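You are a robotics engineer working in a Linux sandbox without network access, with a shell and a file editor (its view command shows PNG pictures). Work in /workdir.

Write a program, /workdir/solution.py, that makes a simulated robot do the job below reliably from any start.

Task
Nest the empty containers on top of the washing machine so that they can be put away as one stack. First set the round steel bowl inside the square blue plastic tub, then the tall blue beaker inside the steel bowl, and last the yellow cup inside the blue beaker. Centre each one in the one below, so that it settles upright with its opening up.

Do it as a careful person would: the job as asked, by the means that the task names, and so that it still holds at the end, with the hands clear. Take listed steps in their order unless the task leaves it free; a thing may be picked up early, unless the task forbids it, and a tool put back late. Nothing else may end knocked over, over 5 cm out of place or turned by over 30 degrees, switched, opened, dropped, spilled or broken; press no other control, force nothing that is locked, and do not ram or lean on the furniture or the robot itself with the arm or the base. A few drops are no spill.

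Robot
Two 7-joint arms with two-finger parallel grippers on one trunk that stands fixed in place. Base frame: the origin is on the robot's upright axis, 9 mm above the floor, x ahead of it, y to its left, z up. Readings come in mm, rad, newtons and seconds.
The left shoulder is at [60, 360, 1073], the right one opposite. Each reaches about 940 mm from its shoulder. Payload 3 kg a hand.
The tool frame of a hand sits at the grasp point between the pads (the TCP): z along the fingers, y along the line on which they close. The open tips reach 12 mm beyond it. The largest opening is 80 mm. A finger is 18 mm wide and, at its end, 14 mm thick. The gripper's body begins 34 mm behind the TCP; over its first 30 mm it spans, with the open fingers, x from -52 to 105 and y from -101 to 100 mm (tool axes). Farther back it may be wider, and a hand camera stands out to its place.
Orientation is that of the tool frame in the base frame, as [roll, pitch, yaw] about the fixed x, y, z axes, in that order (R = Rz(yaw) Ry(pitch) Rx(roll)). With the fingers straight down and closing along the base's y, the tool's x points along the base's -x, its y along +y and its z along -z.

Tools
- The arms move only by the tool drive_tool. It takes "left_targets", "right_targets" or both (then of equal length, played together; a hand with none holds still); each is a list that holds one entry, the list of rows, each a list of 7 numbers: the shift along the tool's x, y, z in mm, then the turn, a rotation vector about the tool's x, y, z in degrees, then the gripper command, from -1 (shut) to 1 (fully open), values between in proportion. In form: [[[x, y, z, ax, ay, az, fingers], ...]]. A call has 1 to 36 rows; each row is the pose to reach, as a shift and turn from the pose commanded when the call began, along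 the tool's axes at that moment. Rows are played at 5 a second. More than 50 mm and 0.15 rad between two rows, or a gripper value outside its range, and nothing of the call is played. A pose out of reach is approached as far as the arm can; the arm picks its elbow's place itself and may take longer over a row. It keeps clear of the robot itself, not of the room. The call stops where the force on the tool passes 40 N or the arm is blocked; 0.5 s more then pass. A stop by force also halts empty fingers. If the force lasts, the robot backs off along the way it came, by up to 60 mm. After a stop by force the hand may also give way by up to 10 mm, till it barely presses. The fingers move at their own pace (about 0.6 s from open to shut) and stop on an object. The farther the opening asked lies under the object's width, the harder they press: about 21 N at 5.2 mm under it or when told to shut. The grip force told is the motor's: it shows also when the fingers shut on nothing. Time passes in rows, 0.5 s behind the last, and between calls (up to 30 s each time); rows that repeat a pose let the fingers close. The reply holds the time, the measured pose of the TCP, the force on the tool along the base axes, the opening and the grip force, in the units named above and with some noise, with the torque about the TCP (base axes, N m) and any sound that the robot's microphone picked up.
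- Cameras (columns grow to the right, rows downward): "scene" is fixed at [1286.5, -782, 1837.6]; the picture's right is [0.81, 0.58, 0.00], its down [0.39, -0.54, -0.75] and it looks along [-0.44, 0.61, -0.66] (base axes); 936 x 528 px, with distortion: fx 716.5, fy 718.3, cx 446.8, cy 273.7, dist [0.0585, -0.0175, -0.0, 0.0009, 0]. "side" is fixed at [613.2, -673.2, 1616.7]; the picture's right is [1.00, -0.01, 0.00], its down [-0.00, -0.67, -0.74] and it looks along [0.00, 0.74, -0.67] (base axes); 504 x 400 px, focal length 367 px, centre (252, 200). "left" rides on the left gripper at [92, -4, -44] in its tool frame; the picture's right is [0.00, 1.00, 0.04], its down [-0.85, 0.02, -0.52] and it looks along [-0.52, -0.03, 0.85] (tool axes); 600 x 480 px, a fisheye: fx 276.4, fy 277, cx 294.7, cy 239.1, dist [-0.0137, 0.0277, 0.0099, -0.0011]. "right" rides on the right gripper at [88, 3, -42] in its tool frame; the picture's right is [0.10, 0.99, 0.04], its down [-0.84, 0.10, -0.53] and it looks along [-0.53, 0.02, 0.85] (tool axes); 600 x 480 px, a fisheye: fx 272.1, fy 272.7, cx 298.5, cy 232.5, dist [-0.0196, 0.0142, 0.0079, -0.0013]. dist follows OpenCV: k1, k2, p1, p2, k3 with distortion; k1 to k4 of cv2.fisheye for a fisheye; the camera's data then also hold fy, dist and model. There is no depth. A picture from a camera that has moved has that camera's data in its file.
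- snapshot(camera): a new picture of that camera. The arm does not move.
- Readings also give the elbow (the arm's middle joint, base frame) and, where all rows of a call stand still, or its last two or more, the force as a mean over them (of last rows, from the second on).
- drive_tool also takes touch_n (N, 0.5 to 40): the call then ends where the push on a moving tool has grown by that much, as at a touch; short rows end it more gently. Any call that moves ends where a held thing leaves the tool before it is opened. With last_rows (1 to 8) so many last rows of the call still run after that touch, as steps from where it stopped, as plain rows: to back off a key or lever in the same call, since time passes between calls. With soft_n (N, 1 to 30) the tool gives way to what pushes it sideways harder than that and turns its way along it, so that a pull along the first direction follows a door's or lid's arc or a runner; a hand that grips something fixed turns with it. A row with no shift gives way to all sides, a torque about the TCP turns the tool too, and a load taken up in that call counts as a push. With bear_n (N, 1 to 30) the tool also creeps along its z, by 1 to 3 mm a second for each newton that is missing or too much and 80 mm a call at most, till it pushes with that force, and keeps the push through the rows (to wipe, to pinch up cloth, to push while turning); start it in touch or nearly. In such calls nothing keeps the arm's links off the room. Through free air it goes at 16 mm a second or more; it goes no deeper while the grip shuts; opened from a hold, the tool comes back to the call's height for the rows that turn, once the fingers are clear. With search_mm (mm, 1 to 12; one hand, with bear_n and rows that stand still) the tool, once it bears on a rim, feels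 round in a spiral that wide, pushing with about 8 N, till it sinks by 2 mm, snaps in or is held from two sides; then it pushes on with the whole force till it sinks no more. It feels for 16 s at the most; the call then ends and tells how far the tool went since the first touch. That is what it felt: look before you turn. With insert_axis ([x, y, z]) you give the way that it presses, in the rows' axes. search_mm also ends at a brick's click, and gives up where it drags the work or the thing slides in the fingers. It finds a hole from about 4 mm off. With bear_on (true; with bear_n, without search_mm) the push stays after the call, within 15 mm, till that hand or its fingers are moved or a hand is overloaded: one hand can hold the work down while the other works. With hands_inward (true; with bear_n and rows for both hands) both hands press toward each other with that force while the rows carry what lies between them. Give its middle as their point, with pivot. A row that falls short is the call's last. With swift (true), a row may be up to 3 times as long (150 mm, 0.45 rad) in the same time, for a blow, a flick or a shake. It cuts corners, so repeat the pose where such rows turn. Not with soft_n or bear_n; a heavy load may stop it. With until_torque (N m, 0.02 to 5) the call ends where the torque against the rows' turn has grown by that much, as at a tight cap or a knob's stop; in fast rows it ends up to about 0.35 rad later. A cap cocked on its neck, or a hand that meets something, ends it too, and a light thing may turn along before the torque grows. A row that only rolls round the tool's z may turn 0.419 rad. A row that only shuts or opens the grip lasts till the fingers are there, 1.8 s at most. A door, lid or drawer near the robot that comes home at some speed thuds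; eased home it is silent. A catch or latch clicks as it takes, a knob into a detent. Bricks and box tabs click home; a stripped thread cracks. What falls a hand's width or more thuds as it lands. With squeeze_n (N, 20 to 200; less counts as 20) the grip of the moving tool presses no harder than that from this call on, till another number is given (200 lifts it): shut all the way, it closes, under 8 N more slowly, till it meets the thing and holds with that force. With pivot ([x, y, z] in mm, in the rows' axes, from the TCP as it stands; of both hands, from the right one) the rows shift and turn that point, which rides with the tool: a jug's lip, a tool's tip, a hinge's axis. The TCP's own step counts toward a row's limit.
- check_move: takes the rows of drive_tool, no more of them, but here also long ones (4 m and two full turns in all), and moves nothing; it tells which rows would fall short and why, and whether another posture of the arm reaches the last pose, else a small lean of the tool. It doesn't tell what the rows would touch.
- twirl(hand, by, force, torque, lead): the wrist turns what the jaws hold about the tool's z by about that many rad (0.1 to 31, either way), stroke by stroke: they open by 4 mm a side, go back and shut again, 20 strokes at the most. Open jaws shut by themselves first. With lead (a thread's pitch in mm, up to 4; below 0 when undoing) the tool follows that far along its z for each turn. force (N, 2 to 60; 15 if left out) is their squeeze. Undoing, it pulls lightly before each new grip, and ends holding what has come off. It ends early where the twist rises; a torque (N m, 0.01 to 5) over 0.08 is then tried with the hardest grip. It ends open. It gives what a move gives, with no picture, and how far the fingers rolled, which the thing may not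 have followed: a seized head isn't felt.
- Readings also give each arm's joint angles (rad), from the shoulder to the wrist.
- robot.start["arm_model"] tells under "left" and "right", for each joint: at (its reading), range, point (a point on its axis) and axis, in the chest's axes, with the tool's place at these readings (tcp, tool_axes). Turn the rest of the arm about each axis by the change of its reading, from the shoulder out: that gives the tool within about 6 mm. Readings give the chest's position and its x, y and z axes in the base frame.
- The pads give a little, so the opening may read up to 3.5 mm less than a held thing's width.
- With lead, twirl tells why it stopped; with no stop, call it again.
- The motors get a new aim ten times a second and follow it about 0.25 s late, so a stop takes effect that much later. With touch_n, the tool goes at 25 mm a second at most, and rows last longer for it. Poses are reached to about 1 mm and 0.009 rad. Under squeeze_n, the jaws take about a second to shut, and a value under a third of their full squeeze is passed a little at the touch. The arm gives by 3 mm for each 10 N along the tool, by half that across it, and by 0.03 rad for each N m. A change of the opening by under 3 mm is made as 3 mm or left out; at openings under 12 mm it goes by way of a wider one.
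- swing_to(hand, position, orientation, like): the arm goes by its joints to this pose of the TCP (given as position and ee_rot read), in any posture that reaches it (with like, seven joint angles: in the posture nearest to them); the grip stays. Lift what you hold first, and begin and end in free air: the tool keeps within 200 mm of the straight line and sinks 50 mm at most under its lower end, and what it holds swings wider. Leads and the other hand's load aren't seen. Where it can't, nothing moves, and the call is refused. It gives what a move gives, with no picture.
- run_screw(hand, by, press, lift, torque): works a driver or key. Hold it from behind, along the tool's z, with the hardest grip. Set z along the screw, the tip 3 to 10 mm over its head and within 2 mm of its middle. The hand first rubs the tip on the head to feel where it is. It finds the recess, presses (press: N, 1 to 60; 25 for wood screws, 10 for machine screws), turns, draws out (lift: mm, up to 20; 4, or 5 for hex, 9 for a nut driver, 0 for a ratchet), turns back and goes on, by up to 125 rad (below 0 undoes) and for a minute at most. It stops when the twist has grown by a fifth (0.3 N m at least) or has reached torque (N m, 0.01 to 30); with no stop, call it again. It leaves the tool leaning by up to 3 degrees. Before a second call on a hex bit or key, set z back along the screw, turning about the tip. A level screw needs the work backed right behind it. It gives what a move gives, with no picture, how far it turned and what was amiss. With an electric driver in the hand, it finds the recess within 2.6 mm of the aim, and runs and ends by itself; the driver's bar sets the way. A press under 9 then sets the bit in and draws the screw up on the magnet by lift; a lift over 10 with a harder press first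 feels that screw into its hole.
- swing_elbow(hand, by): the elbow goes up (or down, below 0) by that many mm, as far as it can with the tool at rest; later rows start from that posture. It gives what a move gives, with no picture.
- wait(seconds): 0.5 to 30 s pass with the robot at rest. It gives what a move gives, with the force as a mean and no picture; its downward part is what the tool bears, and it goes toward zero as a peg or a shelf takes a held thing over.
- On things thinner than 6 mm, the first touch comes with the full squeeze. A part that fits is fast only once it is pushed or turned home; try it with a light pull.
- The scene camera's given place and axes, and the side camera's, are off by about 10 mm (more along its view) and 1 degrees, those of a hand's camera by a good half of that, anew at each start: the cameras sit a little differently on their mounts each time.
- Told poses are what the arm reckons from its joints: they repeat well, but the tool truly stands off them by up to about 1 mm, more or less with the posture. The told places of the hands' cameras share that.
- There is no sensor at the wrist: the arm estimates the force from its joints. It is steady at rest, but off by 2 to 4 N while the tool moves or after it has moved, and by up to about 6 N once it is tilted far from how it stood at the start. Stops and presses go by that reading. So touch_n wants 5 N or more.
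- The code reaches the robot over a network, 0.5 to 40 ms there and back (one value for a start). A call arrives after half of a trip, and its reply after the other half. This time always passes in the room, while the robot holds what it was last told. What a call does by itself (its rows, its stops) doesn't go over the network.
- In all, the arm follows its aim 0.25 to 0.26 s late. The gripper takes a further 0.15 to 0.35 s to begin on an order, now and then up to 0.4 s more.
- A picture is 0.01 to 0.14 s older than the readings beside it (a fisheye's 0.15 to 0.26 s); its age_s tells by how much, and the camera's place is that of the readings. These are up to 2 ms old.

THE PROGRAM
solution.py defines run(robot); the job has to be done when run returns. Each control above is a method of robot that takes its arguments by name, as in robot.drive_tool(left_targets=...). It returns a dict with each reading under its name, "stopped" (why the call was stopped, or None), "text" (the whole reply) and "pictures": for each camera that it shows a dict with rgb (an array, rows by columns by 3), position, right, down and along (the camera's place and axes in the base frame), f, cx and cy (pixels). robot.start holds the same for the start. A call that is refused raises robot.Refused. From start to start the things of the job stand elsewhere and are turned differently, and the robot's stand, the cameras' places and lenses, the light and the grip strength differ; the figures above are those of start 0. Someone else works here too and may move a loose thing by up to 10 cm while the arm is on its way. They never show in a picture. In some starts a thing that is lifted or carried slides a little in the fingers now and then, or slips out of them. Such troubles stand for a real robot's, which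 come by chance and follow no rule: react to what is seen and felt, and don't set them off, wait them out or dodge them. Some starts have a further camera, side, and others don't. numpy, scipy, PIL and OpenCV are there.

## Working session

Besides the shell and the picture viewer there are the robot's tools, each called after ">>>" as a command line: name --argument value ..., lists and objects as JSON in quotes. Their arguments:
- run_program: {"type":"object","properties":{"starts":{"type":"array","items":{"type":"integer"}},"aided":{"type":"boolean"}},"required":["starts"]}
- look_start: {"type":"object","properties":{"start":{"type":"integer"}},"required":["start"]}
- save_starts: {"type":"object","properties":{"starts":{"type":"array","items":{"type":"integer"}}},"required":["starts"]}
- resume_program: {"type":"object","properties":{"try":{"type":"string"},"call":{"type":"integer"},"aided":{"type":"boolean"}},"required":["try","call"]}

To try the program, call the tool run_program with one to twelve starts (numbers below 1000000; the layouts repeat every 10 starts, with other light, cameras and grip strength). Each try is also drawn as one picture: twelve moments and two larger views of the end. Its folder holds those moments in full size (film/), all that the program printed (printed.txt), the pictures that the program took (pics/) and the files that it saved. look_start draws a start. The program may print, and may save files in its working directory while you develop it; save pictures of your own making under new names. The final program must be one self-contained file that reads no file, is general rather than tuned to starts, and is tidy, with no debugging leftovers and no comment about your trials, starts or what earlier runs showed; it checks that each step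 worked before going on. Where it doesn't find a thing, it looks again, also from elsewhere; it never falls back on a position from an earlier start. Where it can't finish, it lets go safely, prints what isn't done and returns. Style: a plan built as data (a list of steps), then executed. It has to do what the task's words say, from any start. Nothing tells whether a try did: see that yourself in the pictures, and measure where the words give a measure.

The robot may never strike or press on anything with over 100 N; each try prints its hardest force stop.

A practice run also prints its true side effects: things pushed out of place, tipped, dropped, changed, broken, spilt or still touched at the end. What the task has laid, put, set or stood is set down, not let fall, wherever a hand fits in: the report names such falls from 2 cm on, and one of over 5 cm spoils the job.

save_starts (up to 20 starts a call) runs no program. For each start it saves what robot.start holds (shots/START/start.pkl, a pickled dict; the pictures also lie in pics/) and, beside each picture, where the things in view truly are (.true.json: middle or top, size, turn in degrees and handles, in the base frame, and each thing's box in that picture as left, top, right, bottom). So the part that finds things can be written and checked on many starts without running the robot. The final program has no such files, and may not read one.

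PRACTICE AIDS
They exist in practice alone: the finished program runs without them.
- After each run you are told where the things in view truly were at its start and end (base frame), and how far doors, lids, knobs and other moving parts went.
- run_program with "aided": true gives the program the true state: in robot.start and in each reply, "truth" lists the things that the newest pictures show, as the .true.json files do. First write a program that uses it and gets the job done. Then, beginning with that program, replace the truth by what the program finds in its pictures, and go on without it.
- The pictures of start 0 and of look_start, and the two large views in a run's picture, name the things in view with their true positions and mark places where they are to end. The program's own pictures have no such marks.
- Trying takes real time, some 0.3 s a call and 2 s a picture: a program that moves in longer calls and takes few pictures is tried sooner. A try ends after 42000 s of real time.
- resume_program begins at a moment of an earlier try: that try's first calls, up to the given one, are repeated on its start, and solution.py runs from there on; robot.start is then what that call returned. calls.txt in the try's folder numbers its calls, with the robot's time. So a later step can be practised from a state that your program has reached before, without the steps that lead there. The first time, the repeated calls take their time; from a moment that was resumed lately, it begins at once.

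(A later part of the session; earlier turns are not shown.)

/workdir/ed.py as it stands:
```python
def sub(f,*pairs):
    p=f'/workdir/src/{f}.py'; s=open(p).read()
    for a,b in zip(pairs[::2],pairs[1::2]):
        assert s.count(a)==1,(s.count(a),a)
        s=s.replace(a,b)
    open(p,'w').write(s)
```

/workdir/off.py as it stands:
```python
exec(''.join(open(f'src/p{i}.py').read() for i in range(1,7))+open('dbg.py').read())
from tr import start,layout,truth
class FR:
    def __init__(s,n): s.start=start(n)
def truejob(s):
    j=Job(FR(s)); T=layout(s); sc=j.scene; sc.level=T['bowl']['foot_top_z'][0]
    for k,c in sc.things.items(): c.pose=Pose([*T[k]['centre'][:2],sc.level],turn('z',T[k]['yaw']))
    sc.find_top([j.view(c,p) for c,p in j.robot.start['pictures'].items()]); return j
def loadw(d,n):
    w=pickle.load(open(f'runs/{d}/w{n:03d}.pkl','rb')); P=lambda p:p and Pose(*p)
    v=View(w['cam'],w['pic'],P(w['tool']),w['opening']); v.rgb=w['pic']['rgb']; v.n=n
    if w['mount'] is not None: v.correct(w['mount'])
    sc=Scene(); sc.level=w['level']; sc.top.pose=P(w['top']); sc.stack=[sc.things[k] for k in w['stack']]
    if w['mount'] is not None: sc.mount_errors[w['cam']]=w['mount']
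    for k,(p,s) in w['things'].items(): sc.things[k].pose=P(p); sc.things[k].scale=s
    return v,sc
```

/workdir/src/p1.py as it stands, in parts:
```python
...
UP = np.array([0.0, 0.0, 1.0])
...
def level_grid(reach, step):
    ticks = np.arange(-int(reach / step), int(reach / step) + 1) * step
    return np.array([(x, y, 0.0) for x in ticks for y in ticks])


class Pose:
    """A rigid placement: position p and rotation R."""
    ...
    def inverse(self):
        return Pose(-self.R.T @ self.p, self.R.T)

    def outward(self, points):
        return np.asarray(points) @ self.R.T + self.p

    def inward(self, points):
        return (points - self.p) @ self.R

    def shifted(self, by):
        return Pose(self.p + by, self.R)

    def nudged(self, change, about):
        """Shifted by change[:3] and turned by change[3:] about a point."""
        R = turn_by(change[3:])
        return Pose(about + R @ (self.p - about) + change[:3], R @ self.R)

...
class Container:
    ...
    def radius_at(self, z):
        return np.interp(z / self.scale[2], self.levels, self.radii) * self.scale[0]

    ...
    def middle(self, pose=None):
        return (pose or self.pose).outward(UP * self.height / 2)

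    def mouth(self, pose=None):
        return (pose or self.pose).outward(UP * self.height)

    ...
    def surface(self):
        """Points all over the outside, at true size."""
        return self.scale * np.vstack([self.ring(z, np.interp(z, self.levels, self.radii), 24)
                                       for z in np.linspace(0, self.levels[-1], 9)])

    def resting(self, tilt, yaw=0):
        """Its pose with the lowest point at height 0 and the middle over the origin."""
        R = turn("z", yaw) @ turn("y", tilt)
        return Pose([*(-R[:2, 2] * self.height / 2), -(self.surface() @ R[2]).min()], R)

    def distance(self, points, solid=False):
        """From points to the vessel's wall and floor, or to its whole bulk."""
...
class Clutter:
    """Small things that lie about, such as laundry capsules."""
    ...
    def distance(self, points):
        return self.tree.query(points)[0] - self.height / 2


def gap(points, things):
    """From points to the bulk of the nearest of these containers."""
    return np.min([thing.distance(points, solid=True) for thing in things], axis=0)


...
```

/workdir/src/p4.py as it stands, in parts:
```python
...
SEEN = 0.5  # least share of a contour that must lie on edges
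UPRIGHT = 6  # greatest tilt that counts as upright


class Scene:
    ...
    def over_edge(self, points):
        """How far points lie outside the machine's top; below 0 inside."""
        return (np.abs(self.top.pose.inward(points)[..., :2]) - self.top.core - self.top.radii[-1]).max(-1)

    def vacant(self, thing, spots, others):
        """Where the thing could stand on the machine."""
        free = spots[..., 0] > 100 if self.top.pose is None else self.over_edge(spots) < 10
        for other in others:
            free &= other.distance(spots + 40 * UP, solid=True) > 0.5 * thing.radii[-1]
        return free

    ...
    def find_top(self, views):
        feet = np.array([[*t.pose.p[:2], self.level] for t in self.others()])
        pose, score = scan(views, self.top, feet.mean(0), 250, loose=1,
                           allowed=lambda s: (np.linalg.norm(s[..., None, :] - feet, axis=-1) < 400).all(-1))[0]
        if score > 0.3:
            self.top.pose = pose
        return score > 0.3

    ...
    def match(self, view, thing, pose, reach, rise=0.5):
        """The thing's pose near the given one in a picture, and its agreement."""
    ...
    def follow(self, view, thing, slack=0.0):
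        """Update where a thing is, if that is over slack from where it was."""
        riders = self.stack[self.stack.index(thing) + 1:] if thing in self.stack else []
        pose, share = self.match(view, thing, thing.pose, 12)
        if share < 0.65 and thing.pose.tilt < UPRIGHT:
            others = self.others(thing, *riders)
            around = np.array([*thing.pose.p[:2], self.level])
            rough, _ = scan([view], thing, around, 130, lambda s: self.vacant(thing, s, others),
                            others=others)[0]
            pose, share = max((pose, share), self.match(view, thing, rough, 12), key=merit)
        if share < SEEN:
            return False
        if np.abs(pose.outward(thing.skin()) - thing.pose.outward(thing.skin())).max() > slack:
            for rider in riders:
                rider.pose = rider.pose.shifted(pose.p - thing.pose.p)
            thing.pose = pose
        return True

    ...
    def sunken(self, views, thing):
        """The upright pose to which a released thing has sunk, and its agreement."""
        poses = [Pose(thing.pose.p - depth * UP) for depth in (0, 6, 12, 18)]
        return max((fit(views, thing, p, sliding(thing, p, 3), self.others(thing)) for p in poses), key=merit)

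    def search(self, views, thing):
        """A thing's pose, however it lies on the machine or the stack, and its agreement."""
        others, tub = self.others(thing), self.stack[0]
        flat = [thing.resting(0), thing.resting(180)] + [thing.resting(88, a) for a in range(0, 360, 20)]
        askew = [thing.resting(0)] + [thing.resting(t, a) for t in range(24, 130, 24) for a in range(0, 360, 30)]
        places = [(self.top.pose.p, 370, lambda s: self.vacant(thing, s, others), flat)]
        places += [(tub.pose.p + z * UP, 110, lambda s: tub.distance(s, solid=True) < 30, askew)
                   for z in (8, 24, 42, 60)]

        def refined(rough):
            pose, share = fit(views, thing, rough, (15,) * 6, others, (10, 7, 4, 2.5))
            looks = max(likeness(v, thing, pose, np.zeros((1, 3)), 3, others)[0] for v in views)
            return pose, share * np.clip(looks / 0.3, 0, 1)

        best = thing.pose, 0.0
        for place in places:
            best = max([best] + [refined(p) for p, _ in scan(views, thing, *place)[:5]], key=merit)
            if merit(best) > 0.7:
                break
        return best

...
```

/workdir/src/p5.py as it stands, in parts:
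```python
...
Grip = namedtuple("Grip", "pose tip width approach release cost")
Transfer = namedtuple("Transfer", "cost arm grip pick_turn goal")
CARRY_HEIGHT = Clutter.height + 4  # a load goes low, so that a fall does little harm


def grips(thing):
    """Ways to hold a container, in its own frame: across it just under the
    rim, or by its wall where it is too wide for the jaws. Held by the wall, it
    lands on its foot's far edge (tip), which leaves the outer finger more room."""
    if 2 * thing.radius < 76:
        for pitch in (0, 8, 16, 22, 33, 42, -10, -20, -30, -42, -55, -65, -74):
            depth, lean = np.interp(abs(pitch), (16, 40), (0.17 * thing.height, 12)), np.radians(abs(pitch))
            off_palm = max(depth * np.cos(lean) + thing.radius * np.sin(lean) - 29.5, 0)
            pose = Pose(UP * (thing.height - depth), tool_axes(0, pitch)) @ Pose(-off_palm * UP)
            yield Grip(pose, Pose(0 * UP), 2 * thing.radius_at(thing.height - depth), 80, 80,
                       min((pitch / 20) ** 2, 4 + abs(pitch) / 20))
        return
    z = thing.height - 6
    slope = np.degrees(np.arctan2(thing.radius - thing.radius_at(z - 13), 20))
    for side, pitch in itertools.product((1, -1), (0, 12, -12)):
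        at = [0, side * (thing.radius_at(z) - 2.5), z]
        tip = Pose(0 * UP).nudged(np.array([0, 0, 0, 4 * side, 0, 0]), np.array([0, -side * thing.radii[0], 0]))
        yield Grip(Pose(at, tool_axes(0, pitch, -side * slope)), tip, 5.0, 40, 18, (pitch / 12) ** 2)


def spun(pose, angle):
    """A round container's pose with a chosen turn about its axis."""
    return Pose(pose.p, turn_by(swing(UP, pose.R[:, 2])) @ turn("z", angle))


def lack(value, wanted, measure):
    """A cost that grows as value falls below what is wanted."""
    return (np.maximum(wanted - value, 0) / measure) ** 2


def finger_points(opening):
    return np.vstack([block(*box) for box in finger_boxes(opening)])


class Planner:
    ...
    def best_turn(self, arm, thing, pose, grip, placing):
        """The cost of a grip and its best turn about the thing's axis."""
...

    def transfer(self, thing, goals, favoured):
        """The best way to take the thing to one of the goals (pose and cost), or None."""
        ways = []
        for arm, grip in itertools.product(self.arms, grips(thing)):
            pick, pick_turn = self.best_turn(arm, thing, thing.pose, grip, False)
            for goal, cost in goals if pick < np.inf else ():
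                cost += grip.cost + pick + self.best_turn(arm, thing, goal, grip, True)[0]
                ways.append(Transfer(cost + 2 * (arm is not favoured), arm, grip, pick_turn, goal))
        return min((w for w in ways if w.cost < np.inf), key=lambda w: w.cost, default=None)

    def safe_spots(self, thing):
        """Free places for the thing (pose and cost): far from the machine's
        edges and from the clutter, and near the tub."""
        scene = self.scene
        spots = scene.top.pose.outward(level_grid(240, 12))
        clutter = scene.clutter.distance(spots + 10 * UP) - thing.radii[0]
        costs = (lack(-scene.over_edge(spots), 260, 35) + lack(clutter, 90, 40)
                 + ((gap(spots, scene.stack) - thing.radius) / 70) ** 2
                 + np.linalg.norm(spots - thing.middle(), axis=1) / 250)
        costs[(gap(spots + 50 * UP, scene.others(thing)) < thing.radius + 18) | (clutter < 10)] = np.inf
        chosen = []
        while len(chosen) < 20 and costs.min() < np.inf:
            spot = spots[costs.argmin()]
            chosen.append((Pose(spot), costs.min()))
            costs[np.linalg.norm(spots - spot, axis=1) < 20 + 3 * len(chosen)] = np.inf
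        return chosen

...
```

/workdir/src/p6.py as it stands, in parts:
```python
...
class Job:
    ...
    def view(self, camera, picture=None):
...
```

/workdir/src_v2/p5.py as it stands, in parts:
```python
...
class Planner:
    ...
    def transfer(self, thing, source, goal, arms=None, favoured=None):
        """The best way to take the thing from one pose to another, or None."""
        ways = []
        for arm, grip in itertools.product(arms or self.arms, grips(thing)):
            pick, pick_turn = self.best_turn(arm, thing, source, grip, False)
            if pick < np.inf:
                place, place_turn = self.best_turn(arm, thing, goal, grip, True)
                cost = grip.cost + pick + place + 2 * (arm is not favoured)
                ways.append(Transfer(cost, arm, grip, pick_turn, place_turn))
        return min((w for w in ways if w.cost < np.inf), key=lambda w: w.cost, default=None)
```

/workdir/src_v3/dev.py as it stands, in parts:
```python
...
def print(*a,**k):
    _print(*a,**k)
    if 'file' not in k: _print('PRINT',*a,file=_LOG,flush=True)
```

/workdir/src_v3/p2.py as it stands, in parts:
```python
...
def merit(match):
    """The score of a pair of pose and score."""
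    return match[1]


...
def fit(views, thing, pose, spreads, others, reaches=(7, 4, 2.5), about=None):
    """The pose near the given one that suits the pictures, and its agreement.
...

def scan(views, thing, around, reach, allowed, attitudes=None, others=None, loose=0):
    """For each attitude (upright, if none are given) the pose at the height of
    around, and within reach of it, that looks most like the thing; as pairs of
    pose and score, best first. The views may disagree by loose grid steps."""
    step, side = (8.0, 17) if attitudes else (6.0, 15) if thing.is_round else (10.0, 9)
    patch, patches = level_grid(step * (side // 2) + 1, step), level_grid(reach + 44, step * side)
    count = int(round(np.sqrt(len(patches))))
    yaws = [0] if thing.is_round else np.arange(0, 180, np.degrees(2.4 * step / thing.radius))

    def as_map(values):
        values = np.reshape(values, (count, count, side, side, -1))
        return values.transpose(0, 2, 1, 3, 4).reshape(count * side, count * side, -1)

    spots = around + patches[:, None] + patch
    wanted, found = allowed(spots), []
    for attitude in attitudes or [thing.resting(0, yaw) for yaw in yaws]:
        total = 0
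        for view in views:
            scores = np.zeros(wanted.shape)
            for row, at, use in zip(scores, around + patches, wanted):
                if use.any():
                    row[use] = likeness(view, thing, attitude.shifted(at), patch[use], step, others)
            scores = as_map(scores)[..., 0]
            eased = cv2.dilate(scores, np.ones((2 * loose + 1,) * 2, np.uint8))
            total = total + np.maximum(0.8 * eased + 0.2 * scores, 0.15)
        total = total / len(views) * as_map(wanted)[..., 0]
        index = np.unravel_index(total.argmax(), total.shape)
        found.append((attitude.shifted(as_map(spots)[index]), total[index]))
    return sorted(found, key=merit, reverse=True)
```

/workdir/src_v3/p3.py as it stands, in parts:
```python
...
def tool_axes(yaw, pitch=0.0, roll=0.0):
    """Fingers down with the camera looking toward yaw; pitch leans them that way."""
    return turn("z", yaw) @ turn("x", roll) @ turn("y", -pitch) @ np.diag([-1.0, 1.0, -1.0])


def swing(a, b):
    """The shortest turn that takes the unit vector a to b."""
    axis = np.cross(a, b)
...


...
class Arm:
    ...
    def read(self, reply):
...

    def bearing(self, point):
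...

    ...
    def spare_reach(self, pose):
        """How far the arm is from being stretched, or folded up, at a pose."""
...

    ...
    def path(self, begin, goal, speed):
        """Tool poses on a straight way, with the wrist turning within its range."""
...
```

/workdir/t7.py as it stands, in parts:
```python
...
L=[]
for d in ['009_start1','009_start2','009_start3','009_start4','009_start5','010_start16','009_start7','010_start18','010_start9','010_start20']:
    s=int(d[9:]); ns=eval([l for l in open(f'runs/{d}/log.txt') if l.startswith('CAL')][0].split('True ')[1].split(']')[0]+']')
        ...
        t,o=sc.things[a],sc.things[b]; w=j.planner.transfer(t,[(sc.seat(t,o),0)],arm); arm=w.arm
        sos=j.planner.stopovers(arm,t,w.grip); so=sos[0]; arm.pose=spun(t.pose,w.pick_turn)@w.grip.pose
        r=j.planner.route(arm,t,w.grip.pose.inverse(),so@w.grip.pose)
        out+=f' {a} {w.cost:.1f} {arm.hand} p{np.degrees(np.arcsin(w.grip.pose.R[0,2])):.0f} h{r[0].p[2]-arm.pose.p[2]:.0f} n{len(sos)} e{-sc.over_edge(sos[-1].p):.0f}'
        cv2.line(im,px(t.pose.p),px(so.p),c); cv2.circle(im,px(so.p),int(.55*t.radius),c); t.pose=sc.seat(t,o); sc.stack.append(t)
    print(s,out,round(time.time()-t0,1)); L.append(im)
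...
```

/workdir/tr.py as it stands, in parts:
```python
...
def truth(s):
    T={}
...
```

View /workdir/pics/a.png

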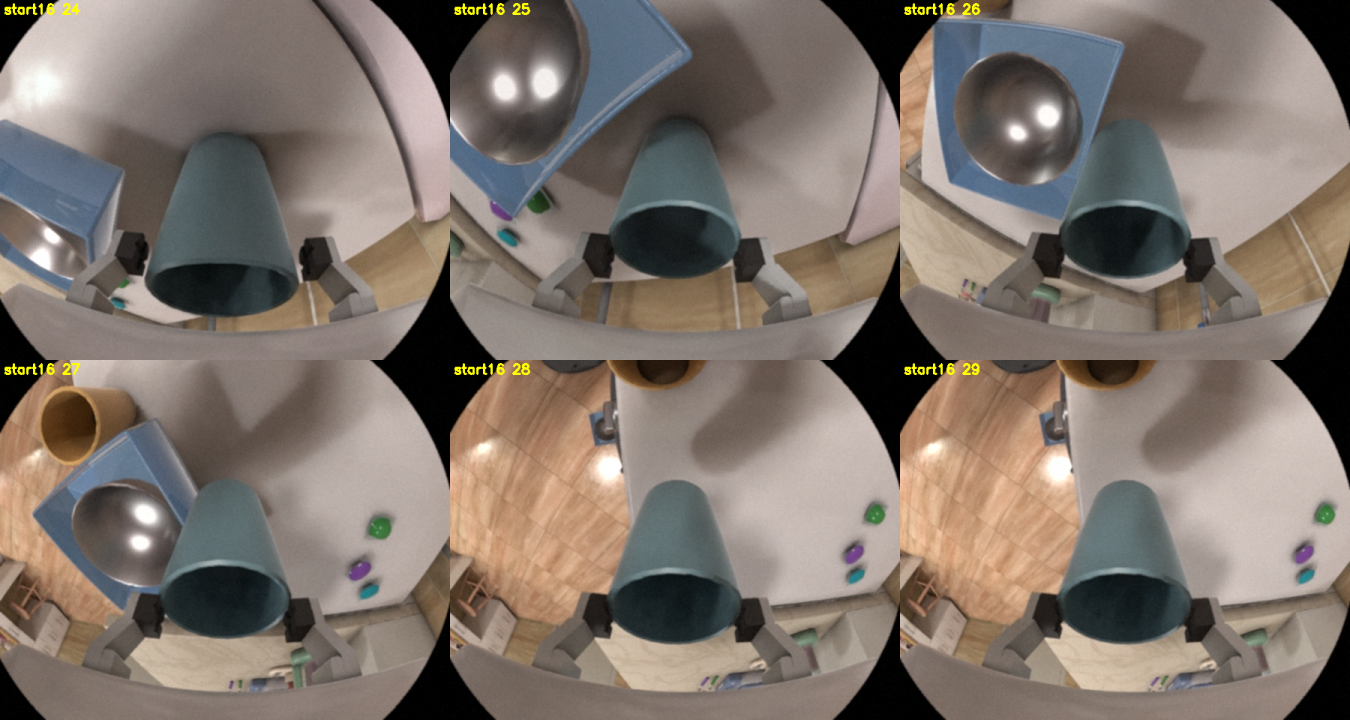

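```bash
cd /workdir && export OMP_NUM_THREADS=1 OPENBLAS_NUM_THREADS=1 && cat dbg.py && cat > t10.py <<'EOF'
exec(open('off.py').read())
np.set_printoptions(precision=1,suppress=True,linewidth=200)
d='014_start16'
v0,sc=loadw(d,24); t=sc.things['beaker']; p,sh=sc.match(v0,t,t.pose,4); held=v0.tool.inverse()@p; print(sh,held.p)
for n in (25,26,27,28,29):
    v,_=loadw(d,n); tool=v.tool; print(n)
    for s in range(0,30,6):
        o=''
        for a in (-12,0,12):
            g=(tool@held).shifted(-s*UP).nudged(np.r_[0,0,0,a*tool.R[:,1]],tool.p)
            pose,share=fit([v],t,g,(3,3,5,5,5,5),[],(14,8,5,3),tool.p); h=tool.inverse()@pose
            o+=f' | {share:.2f} {t.mouth(h)-t.mouth(held)} {swing(held.R[:,2],h.R[:,2])[:2]}'
        print(s,o)
EOF
python3 t10.py
```

```text
import pickle,glob
from PIL import Image
np.set_printoptions(precision=2,suppress=True,linewidth=170)
def load(f):
    v=pickle.load(open(f,'rb')); c=v['cam']; r=v['read']
    V=View(c,v['pic'],*((Pose(r[c+'_position'],Rotation.from_euler('xyz',r[c+'_ee_rot']).as_matrix()),r[c+'_gripper_width']) if c in HANDS else ()))
    V.rgb=v['pic']['rgb']; V.name=f; return V
def overlay(view,thing,pose,others,size=480,reach=3,text=''):
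    e=contour(view,thing,pose,120,others,thing.hue is not None); px,_,_=drawn(view,thing,pose,e); s=sight(view,thing,pose,reach,others)
    al=view.project(pose.outward(thing.skin())); lo,hi=al.min(0),al.max(0); c=(lo+hi)/2; k=size/((hi-lo).max()+30)
    M=np.array([[k,0,size/2-k*c[0]],[0,k,size/2-k*c[1]]]); im=cv2.warpAffine((255*(view.rgb/255.)**.75).astype('u1'),M,(size,size),flags=cv2.INTER_CUBIC)
    for p in px@M[:,:2].T+M[:,2]: cv2.circle(im,(int(round(p[0])),int(round(p[1]))),1,(255,0,0),-1)
    for p in s.pixels@M[:,:2].T+M[:,2]: cv2.circle(im,(int(round(p[0])),int(round(p[1]))),1,(0,255,0),-1)
    cv2.putText(im,f'{agreement(s,pose):.2f} '+text,(5,18),0,.6,(255,255,0),2)
    return im
def sheet(L,n,f='pics/a.png'):
    L=list(L); L+=[L[0]*0]*(-len(L)%n); Image.fromarray(np.vstack([np.hstack(L[i:i+n]) for i in range(0,len(L),n)])).save(f)
0.7597402597402597 [ 0.5 -0.7 79.1]
25
0  | 0.55 [ 5.8 -1.   0.6] [-1.7 -5.7] | 0.51 [ 1.8  0.3 -1.5] [-0.1  1.2] | 0.49 [-4.1 -0.8  0.8] [-1.2  8.4]
6  | 0.42 [ 3.3 -0.8  5.3] [ 0.3 -7. ] | 0.42 [ 9.4 -0.   1.8] [-0.6 -1.1] | 0.47 [-0.7  0.5  3.2] [0.9 5.1]
12  | 0.42 [6.7 1.1 8.3] [ 2.5 -8.7] | 0.65 [-1.3 -0.8 15. ] [-1.2  2.3] | 0.52 [-14.4  -0.7  24.3] [-1.2 13. ]
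18  | 0.59 [ 4.  -0.1 17.6] [-1.3 -8.1] | 0.59 [-8.1 -0.7 25.5] [-1.1  4.8] | 0.42 [-0.8 -1.7 19.9] [-1.1  9.5]
24  | 0.39 [-5.9  1.1 28.9] [-0.  -5.8] | 0.90 [ 0.7 -0.2 24.1] [-0.7 -1.1] | 0.38 [ 7.1  0.3 17.8] [-0.   6.1]
26
0  | 0.47 [ 4.3 -0.3  1. ] [-3.1 -6.4] | 0.38 [ 5.1 -0.8 -0.6] [-0.1  0.6] | 0.48 [-7.6  2.6  1.6] [ 2.3 11. ]
6  | 0.50 [2.9 0.2 8.3] [-3.3 -7.2] | 0.56 [0.3 0.7 9.1] [0.4 2.6] | 0.40 [-3.5  2.3  7. ] [3.6 9.9]
12  | 0.49 [ 1.3  0.  13.9] [-3.7 -7. ] | 0.41 [8.5 1.6 8.5] [ 0.6 -2.6] | 0.39 [-2.2  2.7 13.2] [ 5.2 10.4]
18  | 0.46 [ 6.6  0.8 13.6] [ -2.3 -10.6] | 0.70 [-6.   2.5 24.8] [1.1 3.4] | 0.51 [-1.6  1.5 20.4] [3.5 7.6]
24  | 0.71 [-1.6  0.8 25.7] [-1.8 -2.8] | 0.85 [ 0.7  0.4 23.9] [-0.5 -1.2] | 0.49 [ 6.2 -0.9 17.9] [2.8 4.1]
27
0  | 0.39 [6.3 0.5 1.8] [ 0.2 -4.7] | 0.42 [11.8  1.3 -4.4] [ 1.5 -1.3] | 0.38 [-1.1 -0.2 -3.2] [-0.8  7.3]
6  | 0.45 [ 3.2 -0.4  8.1] [-0.7 -3.1] | 0.48 [1.  0.2 9.2] [-0.2  2.2] | 0.35 [-3.8  1.9  8.5] [ 3.5 10.5]
12  | 0.41 [ 4.1 -0.  12.8] [-0.3 -4.7] | 0.61 [-0.  -0.  13.7] [-0.9  1.6] | 0.39 [-8.7  1.7 18.7] [ 3.4 16.7]
18  | 0.51 [ 3.  -0.  19.7] [-0.4 -4.6] | 0.70 [-3.8 -1.  24.5] [-1.6  1.9] | 0.43 [-1.2 -0.1 19.3] [1.  9.3]
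24  | 0.83 [ 0.4  0.1 24. ] [-0.8 -1.1] | 0.81 [ 0.6  0.2 23.8] [-0.8 -1.1] | 0.39 [ 9.6  0.7 17.1] [0.9 3.8]
28
0  | 0.49 [1.4 0.6 5.3] [ 0.1 -0.8] | 0.25 [ 5.5  1.  -0.4] [1.3 1.6] | 0.41 [-10.2   4.3   1.5] [ 4.6 13.2]
6  | 0.45 [3.8 1.6 8.5] [ 0.9 -3. ] | 0.44 [ 4.1 -0.3  4.9] [0.8 1. ] | 0.44 [-5.3  3.   6.7] [3.3 7.7]
12  | 0.41 [8.6 0.5 9.2] [ 0.4 -7.6] | 0.45 [ 0.8  0.7 12.8] [0.5 0.6] | 0.33 [ 4.6  0.9 11.3] [ 3.2 13. ]
18  | 0.88 [ 2.2  0.4 19.2] [-0.  -1.1] | 0.86 [ 1.4  0.4 19.6] [-0.1 -1. ] | 0.50 [-4.8  2.3 19.9] [3.4 6.8]
24  | 0.84 [ 0.1  0.3 20.5] [-0.1 -0.9] | 0.90 [ 1.9  0.4 19.4] [-0.1 -1.1] | 0.39 [ 6.3  0.2 21.4] [ 3.7 11.1]
29
0  | 0.46 [2.1 0.4 5.7] [-0.1 -1.4] | 0.38 [1.5 0.9 2.3] [2.3 3.8] | 0.38 [-9.6  5.   1.3] [ 5.4 13. ]
6  | 0.47 [4.2 1.5 8.2] [ 0.8 -3.5] | 0.30 [3.2 0.8 6.6] [0.4 1.2] | 0.45 [-7.4  4.2  6.4] [4.4 9.6]
12  | 0.45 [ 5.8  0.4 13.1] [ 0.1 -5.1] | 0.32 [ 5.   0.6 11. ] [ 0.2 -1.1] | 0.34 [ 5.3  0.9 10.9] [ 3.6 12.9]
18  | 0.85 [ 1.6  0.3 19.6] [-0.1 -1. ] | 0.79 [ 0.7  0.3 20.1] [-0.1 -0.9] | 0.46 [-5.6  2.9 19.1] [4.9 9.5]
24  | 0.85 [ 1.6  0.4 19.5] [-0.1 -1.1] | 0.82 [ 0.8  0.2 20. ] [-0.1 -0.9] | 0.37 [ 6.2  0.1 21.7] [ 4.2 11.4]
```

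```bash
cd /workdir && for k in bowl beaker cup; do echo $k; for d in runs/013* runs/014* runs/012* runs/011*; do grep -B1 "^HOLD $k" $d/log.txt | grep -E "fit|HOLD" | sed -E 's/.*, ([0-9.]+)\) [0-9.]+s$/\1/; s/HOLD [a-z]+ //; s/ +/ /g' | tr '\n' ' ' | cut -c1-400; echo; done; done 2>/dev/null | grep -v '^$'; grep -E "left the|PRINT|thud" runs/014_start{8,21}/log.txt
```

```text
bowl
0.76 v13 [ 0.6 -1.5 -0.9] [ 1.8 -0.2 -0.4] 0.77 v14 [-0.2 0.1 0.2] [ 0.2 0. -0. ] 
0.76 v13 [-8. 1.2 1.5] [-0.6 -0.3 0.1] 0.79 v14 [ 0.1 1.6 -1.4] [-0.7 0.8 -0.2] 
0.68 v13 [-2.8 -1.5 2.5] [-0.2 0.2 -0.1] 0.61 v14 [ 0.7 -1. -0.9] [ 1.7 1.3 -0.4] 
0.82 v13 [1.3 0.2 1. ] [ 0.1 -0. 0. ] 0.85 v14 [-0.3 -0.1 -0.3] [-0.2 -0.3 0.1] 
0.79 v13 [ 2.9 -0.3 0.1] [ 0.4 -0.5 0.1] 
0.51 v13 [-3.8 -1.7 0.7] [-0.8 0.2 -0. ] 0.96 v14 [-2. 2.2 -1.4] [ 0.3 1.7 -0.5] 
beaker
0.90 v27 [ 0.1 -0.8 -1.9] [ 0.1 -1.2 -0. ] 0.91 v34 [ 0.4 -0.9 -0.6] [ 0.4 -0.7 -0.1] 0.95 v41 [-0.7 -0.9 -0.5] [ 0. -0.7 -0. ] 0.91 v42 [ 0. 0.5 -0. ] [-0.2 -0. 0. ] 
0.98 v25 [-0.6 0.2 -0.2] [ 0.2 -0.4 -0. ] 
0.94 v20 [ 0.6 0.6 -0.9] [ 0.2 0.1 -0.1] 0.70 v32 [ 7.6 21.1 -2.7] [ -5.9 2.2 -12.5] 0.92 v41 [-0.4 0.6 -0.7] [ 0. -0.3 -0. ] 0.91 v42 [ 0.1 -0.4 0.4] [ 0. 0.2 -0. ] 0.96 v49 [0.1 0.4 0.4] [-0.8 -0.5 0.7] 1.00 v55 [-0.1 -0.4 0.3] [ 0.3 -0.1 -0.2] 0.97 v56 [ 0. -0.3 -0.5] [-0. 0.7 0. ] 
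0.51 v25 [ 3.3 0.4 -1.2] [-0.1 0.9 0. ] 0.32 v26 [0. 0. 0.] [-0. 0. 0.] 0.32 v27 [ 0. -0. 0.] [0. 0. 0.] 0.40 v28 [ 4.9 -2.2 0.9] [ 1. 2.1 -0. ] 0.41 v29 [-0.5 -0.6 2.9] [ 1.2 1.2 -0. ] 
0.93 v19 [-0.3 -0.4 -1.3] [ 0.7 -0.9 0. ] 0.93 v20 [ 0.2 0.3 -0.1] [-0.2 0.1 -0. ] 
0.98 v20 [-0.6 -0.2 -0.2] [ 0.2 -0.1 -0.1] 
cup
0.90 v48 [ 0.7 -0.5 -1.6] [ 0. -1.2 -0. ] 0.87 v49 [ 0.3 0.3 -0.3] [0.1 0. 0. ] 0.94 v56 [ 0.3 0.5 -1.6] [-0.1 -1.2 0. ] 
0.97 v62 [ 0.3 -0.3 -0.2] [ 0.2 -0.3 -0.1] 0.99 v69 [ 0.1 -0.9 -0.8] [-0.1 -0.3 0. ] 0.98 v76 [-0.1 0.2 0.1] [ 0.1 -0.2 -0.1] 0.98 v77 [ 0.2 0.1 -0.1] [-0.4 0.3 0.1] 
0.90 v26 [ 0.8 0.9 -1.5] [ 0. -0.8 0. ] 0.94 v27 [-0.2 -0.2 -0. ] [ 0.1 -0.1 0. ] 0.88 v28 [ 0.5 -0. 0. ] [-0. 0.1 -0. ] 
0.97 v26 [ 0.4 -0.2 -0.6] [ 0.2 -0.5 -0. ] 
```

```bash
cd /workdir && grep -E "stopovers|route|HOLD" runs/014_start{8,21}/log.txt | sed -E 's/ +/ /g' | cut -c10-200
```

```text
start8/log.txt: stopovers () -> (P[820.7 41.3 846. ] tilt 0.0) 0.2s
start8/log.txt: route () -> (P[797.9 -81.6 923.3] tilt 164.3, P[769.8 12.5 923.3] tilt 164.3) 0.0s
start8/log.txt:HOLD bowl v13 [-3.8 -1.7 0.7] [-0.8 0.2 -0. ]
start8/log.txt: route () -> (P[770.4 12.4 979.5] tilt 164.0, P[606.5 98.3 985. ] tilt 167.4) 0.0s
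start8/log.txt:HOLD bowl v14 [-2. 2.2 -1.4] [ 0.3 1.7 -0.5]
start8/log.txt: stopovers () -> () 0.2s
start8/log.txt: route () -> (P[ 599.1 266.5 1008.2] tilt 158.0, P[ 666.1 111.1 1008.2] tilt 158.0) 0.0s
start8/log.txt:HOLD beaker v20 [-0.6 -0.2 -0.2] [ 0.2 -0.1 -0.1]
start8/log.txt: stopovers () -> () 0.1s
start8/log.txt: route () -> (P[ 485.2 179.1 1022.2] tilt 172.0, P[ 665.9 110.3 1022.2] tilt 172.0) 0.1s
start8/log.txt:HOLD cup v26 [ 0.4 -0.2 -0.6] [ 0.2 -0.5 -0. ]
start21/log.txt: stopovers () -> () 0.3s
start21/log.txt: route () -> (P[790.1 -9.5 986.6] tilt 164.4, P[734.9 206.4 992.7] tilt 168.4) 0.0s
start21/log.txt:HOLD bowl v13 [ 2.9 -0.3 0.1] [ 0.4 -0.5 0.1]
start21/log.txt: stopovers () -> (P[817.8 262.8 854.6] tilt 0.0) 0.3s
start21/log.txt: route () -> (P[770.6 326.3 959.9] tilt 180.0, P[818.3 262.8 959.9] tilt 180.0) 0.0s
start21/log.txt:HOLD beaker v19 [-0.3 -0.4 -1.3] [ 0.7 -0.9 0. ]
start21/log.txt: route () -> (P[ 817.9 262.5 1015.2] tilt 179.7, P[ 747. 148.4 1014.5] tilt 178.9) 0.0s
start21/log.txt:HOLD beaker v20 [ 0.2 0.3 -0.1] [-0.2 0.1 -0. ]
start21/log.txt: stopovers () -> (P[714.2 332. 854.6] tilt 0.0, P[817.8 262.8 854.6] tilt 0.0) 0.4s
start21/log.txt: route () -> (P[552.9 157.1 943.4] tilt 180.0, P[714.3 332.1 943.4] tilt 180.0) 0.0s
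start21/log.txt:HOLD cup v26 [ 0.8 0.9 -1.5] [ 0. -0.8 0. ]
start21/log.txt: route () -> (P[714.2 333. 942.3] tilt 179.9, P[819.9 262.8 941.9] tilt 179.2) 0.0s
start21/log.txt:HOLD cup v27 [-0.2 -0.2 -0. ] [ 0.1 -0.1 0. ]
start21/log.txt: route () -> (P[ 819.7 263. 1030. ] tilt 179.3, P[ 748.3 148.2 1029.9] tilt 179.1) 0.0s
start21/log.txt:HOLD cup v28 [ 0.5 -0. 0. ] [-0. 0.1 -0. ]
```

```bash
cd /workdir && export OMP_NUM_THREADS=1 OPENBLAS_NUM_THREADS=1 && grep -E "transfer|machine top" runs/014_start{8,21}/log.txt | sed -E 's/ +/ /g' | cut -c10-200; sed -i "s/so=sos\[0\];/sos=sos or [t.pose]; so=sos[0];/; s/'010_start18'/'014_start8'/; s/'009_start1'/'014_start21'/; s/cv2.line(im,px(t.pose.p),px(so.p),c); cv2.circle(im,px(so.p),int(.55\*t.radius),c)/cv2.polylines(im,[np.array([px(q.p) for q in [t.pose,*sos]])],False,c); cv2.circle(im,px(sos[-1].p),int(.55*t.radius),c)/" t7.py && python3 t7.py
```

```text
start8/log.txt: scan ((v1, v2, v3, v4), machine top, [646.5 117.5 850. ], 250) -> (P[806.5 147.5 850. ] tilt 0.0, 0.53) 5.0s
start8/log.txt: transfer (., bowl) -> (8.23, right, grip[0.0, 0.27, -0.96], 324, P[660. 110. 854.] tilt 0.0) 0.3s
start8/log.txt: scan ((v5, v6, v7, v8, v9), machine top, [650. 113.1 846. ], 250) -> (P[820. 143.1 846. ] tilt 0.0, 0.50) 6.4s
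start8/log.txt: transfer (., bowl) -> (5.93, right, grip[0.0, -0.27, -0.96], 70, P[662.8 109.8 850. ] tilt 0.0) 0.3s
start8/log.txt: transfer (., beaker) -> (2.22, right, grip[0.37, 0.0, -0.93], 66, P[665.5 110.8 852.9] tilt 0.0) 1.2s
start8/log.txt: transfer (., cup) -> (4.63, right, grip[0.14, 0.0, -0.99], 52, P[666. 110.5 898.4] tilt 0.0) 1.4s
start21/log.txt: scan ((v1, v2, v3, v4), machine top, [726.5 152.5 850. ], 250) -> (P[826.5 222.5 850. ] tilt 0.0, 0.56) 5.6s
start21/log.txt: transfer (., bowl) -> (11.43, left, grip[0.0, 0.27, -0.96], 244, P[740. 160. 854.] tilt 0.0) 0.4s
start21/log.txt: scan ((v5, v6, v7, v8, v9), machine top, [728.1 150.8 854.6], 250) -> (P[838.1 230.8 854.6] tilt 0.0, 0.53) 7.0s
start21/log.txt: transfer (., bowl) -> (9.39, left, grip[0.0, -0.27, -0.96], 68, P[744. 153.2 858.6] tilt 0.0) 0.5s
start21/log.txt: transfer (., beaker) -> (0.29, left, grip[0.0, 0.0, -1.0], -2, P[745.8 149.5 862.9] tilt 0.0) 0.7s
start21/log.txt: transfer (., cup) -> (4.18, left, grip[0.0, 0.0, -1.0], 338, P[746.8 149.4 907.2] tilt 0.0) 1.3s
21  bowl 11.4 left p0 h42 n1 e96 beaker 0.3 left p0 h26 n1 e247 cup 4.2 left p0 h30 n2 e247 4.2
2  bowl 8.3 right p0 h26 n1 e176 beaker 3.2 left p16 h26 n1 e224 cup 5.1 left p16 h26 n1 e50 3.4
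3  bowl 8.3 right p0 h26 n1 e152 beaker 2.9 left p8 h26 n1 e235 cup 4.2 left p0 h26 n2 e235 3.9
4  bowl 7.3 left p0 h26 n1 e69 beaker 0.3 left p0 h26 n1 e200 cup 4.1 left p0 h26 n1 e200 5.0
5  bowl 9.1 left p0 h26 n1 e175 beaker 2.2 left p22 h26 n1 e211 cup 6.4 left p22 h26 n1 e211 4.0
16  bowl 8.3 right p0 h26 n1 e140 beaker 2.3 left p0 h26 n1 e211 cup 4.2 left p0 h26 n1 e62 4.3
7  bowl 9.0 left p0 h26 n1 e199 beaker 0.4 left p0 h26 n2 e187 cup 4.3 left p0 h30 n2 e187 4.4
8  bowl 7.9 right p0 h26 n1 e211 beaker 2.2 right p22 h26 n1 e52 cup 4.5 right p8 h26 n1 e33 4.1
9  bowl 7.7 right p0 h30 n1 e247 beaker 2.4 left p0 h26 n2 e283 cup 4.2 left p0 h26 n2 e259 4.7
20  bowl 8.1 right p0 h30 n1 e109 beaker 3.4 left p16 h26 n1 e224 cup 5.2 left p16 h26 n2 e200 3.5
```

View /workdir/pics/a.png

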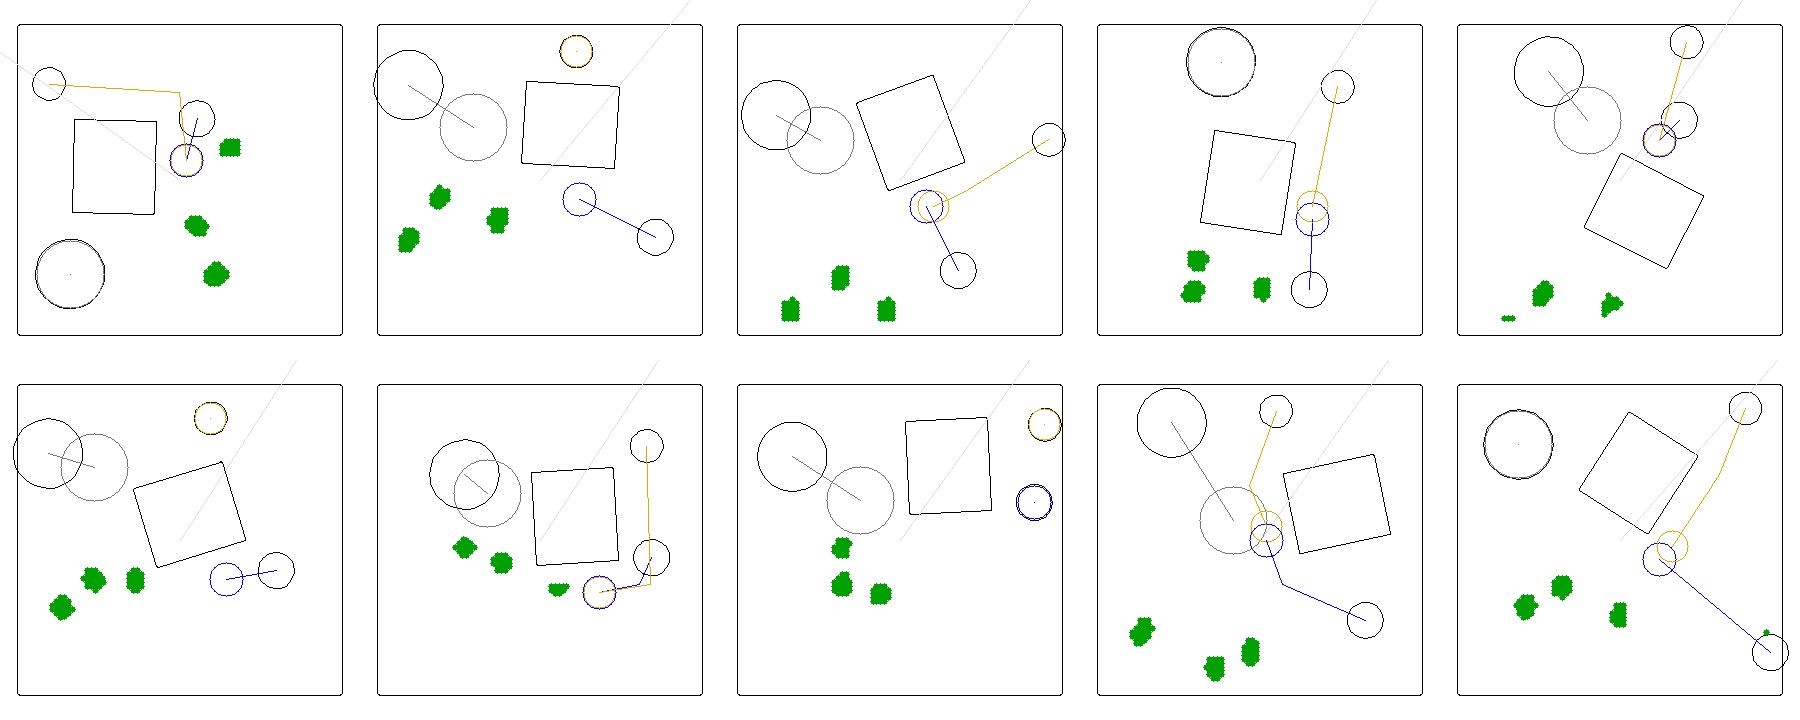

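```bash
cd /workdir && cat > e2.py <<'EOF'
from ed import sub
s=open('src/p5.py').read()
a=s.index('    def safe_spots('); 
s=s[:a]+'''    def safe_spots(self, thing, room=18):
        """Free places for the thing (pose and cost): far from the machine's
        edges and from the clutter, and near the tub."""
        scene = self.scene
        spots = scene.top.pose.outward(level_grid(240, 12))
        costs = (lack(-scene.over_edge(spots), 260, 35) + lack(scene.clutter.distance(spots), 120, 40)
                 + ((gap(spots, scene.stack) - thing.radius - 45) / 50) ** 2
                 + np.linalg.norm(spots - thing.middle(), axis=1) / 250)
        costs[scene.room(thing, spots) < room] = np.inf
        chosen = []
        while len(chosen) < 20 and costs.min() < np.inf:
            spot = spots[costs.argmin()]
            chosen.append((Pose(spot), costs.min()))
            costs[np.linalg.norm(spots - spot, axis=1) < 20 + 3 * len(chosen)] = np.inf
        return chosen

    def beds(self, thing):
        """Poses (and costs) on its side from which a hand could stand the thing up."""
        beds = []
        for (spot, cost), arm in itertools.product(self.safe_spots(thing, 45)[:12], self.arms):
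            for aside in (0, -40, 40):
                bed = thing.resting(LYING, arm.bearing(spot.p) + 180 + aside).shifted(spot.p)
                onward = self.transfer(thing, bed, [(spot, cost)], arm)
                if onward:
                    beds.append((bed, onward.cost))
        return sorted(beds, key=merit)[:12]

    def stopovers(self, arm, thing, grip):
        """The thing's poses on a way round everything to a safe spot that this grip reaches."""
        scene = self.scene
        here = scene.under(thing.middle())
        grid, margin = scene.top.pose.outward(level_grid(260, 20)), min(scene.room(thing, here) - 1, 14)
        best, least = [], np.inf
        for spot, cost in self.safe_spots(thing):
            effort, angle = self.best_turn(arm, thing, spot, grip, True)
            cost += 0.4 * effort
            if cost >= least:
                continue
            goal, corners = spun(spot, angle), np.vstack([spot.p, grid])
            ends = np.array([here, spot.p])[:, None]
            free = scene.room(thing, np.linspace(corners, ends, 25)).min((0, 1)) > margin
            costs = np.where(free, cost + np.linalg.norm(corners - ends, axis=-1).sum(0) / 250, np.inf)
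            corner = Pose(corners[costs.argmin()], goal.R)
            if costs.min() < least and arm.spare_reach(corner @ grip.pose) > 10:
                best, least = [goal] if free[0] else [corner, goal], costs.min()
        return best

    def route(self, arm, thing, held, tool):
        """The lowest pair of poses, over the hand and over tool, between which the
        hand and its load pass everything, even if the load slides in the fingers."""
        scene, load = self.scene, held.outward(thing.surface())
        points = np.vstack([load, finger_points(arm.opening), self.body])
        for z in scene.level + np.arange(CARRY_HEIGHT, 200, 4):
            ends = [t.shifted(UP * (z - t.outward(load)[:, 2].min())) for t in (arm.pose, tool)]
            poses = [ends[0], *arm.path(*ends, 20)]
            swept = np.vstack([pose.outward(points) for pose in poses])
            slid = np.vstack([pose.outward(load) for pose in poses]) - SLIDE * UP
            if (swept[:, 2].min() > scene.level + Clutter.height
                    and gap(np.vstack([swept[swept[:, 2] < z + 130], slid]), scene.others(thing)).min() > 9):
                break
        return ends

'''
open('src/p5.py','w').write(s)
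sub('p5','''CARRY_HEIGHT = Clutter.height + 4  # a load goes low, so that a fall does little harm
''','''CARRY_HEIGHT = Clutter.height + 4  # a load goes low, so that a fall does little harm
SLIDE = 20  # how far a load may sink in the fingers and still be held
''',
'''    """Ways to hold a container, in its own frame: across it just under the
    rim, or by its wall where it is too wide for the jaws. Held by the wall, it
    lands on its foot's far edge (tip), which leaves the outer finger more room."""
    if 2 * thing.radius < 76:
        for pitch in (0, 8, 16, 22, 33, 42, -10, -20, -30, -42, -55, -65, -74):
            depth, lean = np.interp(abs(pitch), (16, 40), (0.17 * thing.height, 12)), np.radians(abs(pitch))
            off_palm = max(depth * np.cos(lean) + thing.radius * np.sin(lean) - 29.5, 0)
            pose = Pose(UP * (thing.height - depth), tool_axes(0, pitch)) @ Pose(-off_palm * UP)
            yield Grip(pose, Pose(0 * UP), 2 * thing.radius_at(thing.height - depth), 80, 80,
                       min((pitch / 20) ** 2, 4 + abs(pitch) / 20))
        return
''','''    """Ways to hold a container, in its own frame: across it, under the rim or (if
    it has toppled) lower down, or by its wall where it is too wide for the jaws. Held
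    by the wall, it lands on its foot's far edge (tip), to leave the outer finger room."""
    if 2 * thing.radius < 76:
        for pitch in (0, 8, 16, 22, 33, 42, 65, 90, 115, 138, -10, -20, -30, -42, -55, -65, -74, -90, -115, -138):
            z = np.interp(abs(pitch), (16, 40, 74, 106), (0.83 * thing.height, *[thing.height - 12] * 2, 12))
            pose = Pose(z * UP, tool_axes(0, pitch))
            off_palm = max(-pose.inward(thing.surface())[:, 2].min() - 29.5, 0)
            yield Grip(pose @ Pose(-off_palm * UP), Pose(0 * UP), 2 * thing.radius_at(z), 80, 80,
                       min((pitch / 20) ** 2, 4 + abs(pitch) / 20))
        return
''',
'''    def transfer(self, thing, goals, favoured):
        """The best way to take the thing to one of the goals (pose and cost), or None."""''',
'''    def transfer(self, thing, source, goals, favoured):
        """The best way to take the thing from source to one of the goals (pose and cost), or None."""''',
'self.best_turn(arm, thing, thing.pose, grip, False)','self.best_turn(arm, thing, source, grip, False)')
sub('p4','''UPRIGHT = 6  # greatest tilt that counts as upright
''','''UPRIGHT = 6  # greatest tilt that counts as upright
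LYING = 88  # tilt of a tapered vessel on its side
''','thing.resting(88, a)','thing.resting(LYING, a)',
'''    def vacant(self''','''    def under(self, point):
        return np.array([*point[:2], self.level])

    def room(self, thing, spots):
        """How much room the thing would have around it, standing on these spots."""
        return np.minimum(gap(spots + 50 * UP, self.others(thing)) - thing.radius,
                          self.clutter.distance(spots + 10 * UP) - thing.radii[0])

    def vacant(self''',
'''        feet = np.array([[*t.pose.p[:2], self.level] for t in self.others()])''','''        feet = np.array([self.under(t.pose.p) for t in self.others()])''',
'''            around = np.array([*thing.pose.p[:2], self.level])
            rough, _ = scan([view], thing, around, 130, lambda s: self.vacant(thing, s, others),
                            others=others)[0]''','''            rough, _ = scan([view], thing, self.under(thing.pose.p), 130,
                            lambda s: self.vacant(thing, s, others), others=others)[0]''',
'for depth in (0, 6, 12, 18)]','for depth in range(0, 31, 5)]')
sub('p2','''def scan(views''','''def in_hand(view, thing, pose):
    """The pose and agreement of a thing in the camera's hand; it may have slid or swung from pose."""
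    def refined(drop, swing):
        seed = pose.nudged(np.r_[-drop * UP, swing], view.tool.p)
        return fit([view], thing, seed, (3, 3, 5, 5, 5, 5), [], (14, 8, 5, 3), view.tool.p)

    unmoved = refined(0, np.zeros(3))
    if merit(unmoved) > 0.75:
        return unmoved
    swings = [view.tool.R @ (x, y, 0) for x, y in ((0, 0), (10, 0), (-10, 0), (0, 9), (0, -9), (0, 18), (0, -18))]
    moved = max(itertools.starmap(refined, itertools.product(range(-4, 30, 4), swings)), key=merit)
    return moved if merit(moved) > merit(unmoved) + 0.1 else unmoved


def scan(views''')
EOF
python3 e2.py && export OMP_NUM_THREADS=1 OPENBLAS_NUM_THREADS=1 && cat > t11.py <<'EOF'
exec(open('off.py').read())
import re,time,os
np.set_printoptions(precision=1,suppress=True,linewidth=200)
for d in sorted(os.listdir('runs')):
    if d<'009' or not os.path.exists(f'runs/{d}/log.txt'): continue
    L=re.findall(r'HOLD (\w+) v(\d+)',open(f'runs/{d}/log.txt').read()); last=None; o=''
    for k,n in L:
        n=int(n)
        if k!='bowl' and d!='014_start16': continue
        if last!=n-1:
            v0,sc=loadw(d,n-1); t=sc.things[k]; p,sh=sc.match(v0,t,t.pose,4); held=v0.tool.inverse()@p
        last=n; v,_=loadw(d,n); t0=time.time(); pose,share=in_hand(v,t,v.tool@held); h=v.tool.inverse()@pose
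        s0=fit([v],t,v.tool@held,(3,3,5,5,5,5),[],(14,8,5,3),v.tool.p)[1]
        print(d,k,n,f'{s0:.2f} {share:.2f} {t.middle(h)-t.middle(held)} {swing(held.R[:,2],h.R[:,2])[:2]} {time.time()-t0:.1f}s')
EOF
python3 t11.py
```

```text
013_start1 bowl 13 0.74 0.74 [ 1.2 -1.7  1.7] [ 2.5 -0.2] 1.3s
013_start1 bowl 14 0.74 0.74 [ 0.8 -1.   2.2] [ 2.6 -0.1] 1.3s
013_start3 bowl 13 0.77 0.77 [-8.1  1.7  2.3] [-0.7 -0.3] 0.0s
013_start3 bowl 14 0.81 0.81 [-8.2  1.6  2.6] [-0.8 -0.3] 0.0s
013_start5 bowl 13 0.77 0.77 [-2.2  0.8  2.5] [-1.5  1.2] 0.0s
013_start5 bowl 14 0.58 0.81 [-3.   0.6  2.3] [-1.5  1. ] 1.3s
014_start16 bowl 13 0.83 0.83 [1.2 0.3 1.5] [-0.  -0.1] 0.0s
014_start16 bowl 14 0.80 0.80 [1.3 0.7 0.7] [-0.4 -0.4] 0.0s
014_start16 beaker 25 0.51 0.92 [-0.3  0.4 24.1] [-0.8 -1.2] 1.3s
014_start16 beaker 26 0.38 0.85 [-0.3  0.8 23.9] [-0.5 -1.2] 1.3s
014_start16 beaker 27 0.42 0.84 [ 0.1  0.8 23.5] [-0.8 -1.2] 1.3s
014_start16 beaker 28 0.25 0.90 [ 1.   0.4 19.4] [-0.1 -1.1] 1.3s
014_start16 beaker 29 0.38 0.88 [ 1.1  0.4 19.3] [-0.1 -1.1] 1.3s
014_start21 bowl 13 0.80 0.80 [ 3.3 -0.2  0.2] [ 0.5 -0.5] 0.0s
014_start8 bowl 13 0.79 0.79 [-7.   1.   1.8] [-0.   1.2] 0.0s
014_start8 bowl 14 0.76 0.76 [-7.2  0.3  2.3] [0.  1.2] 0.0s
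```

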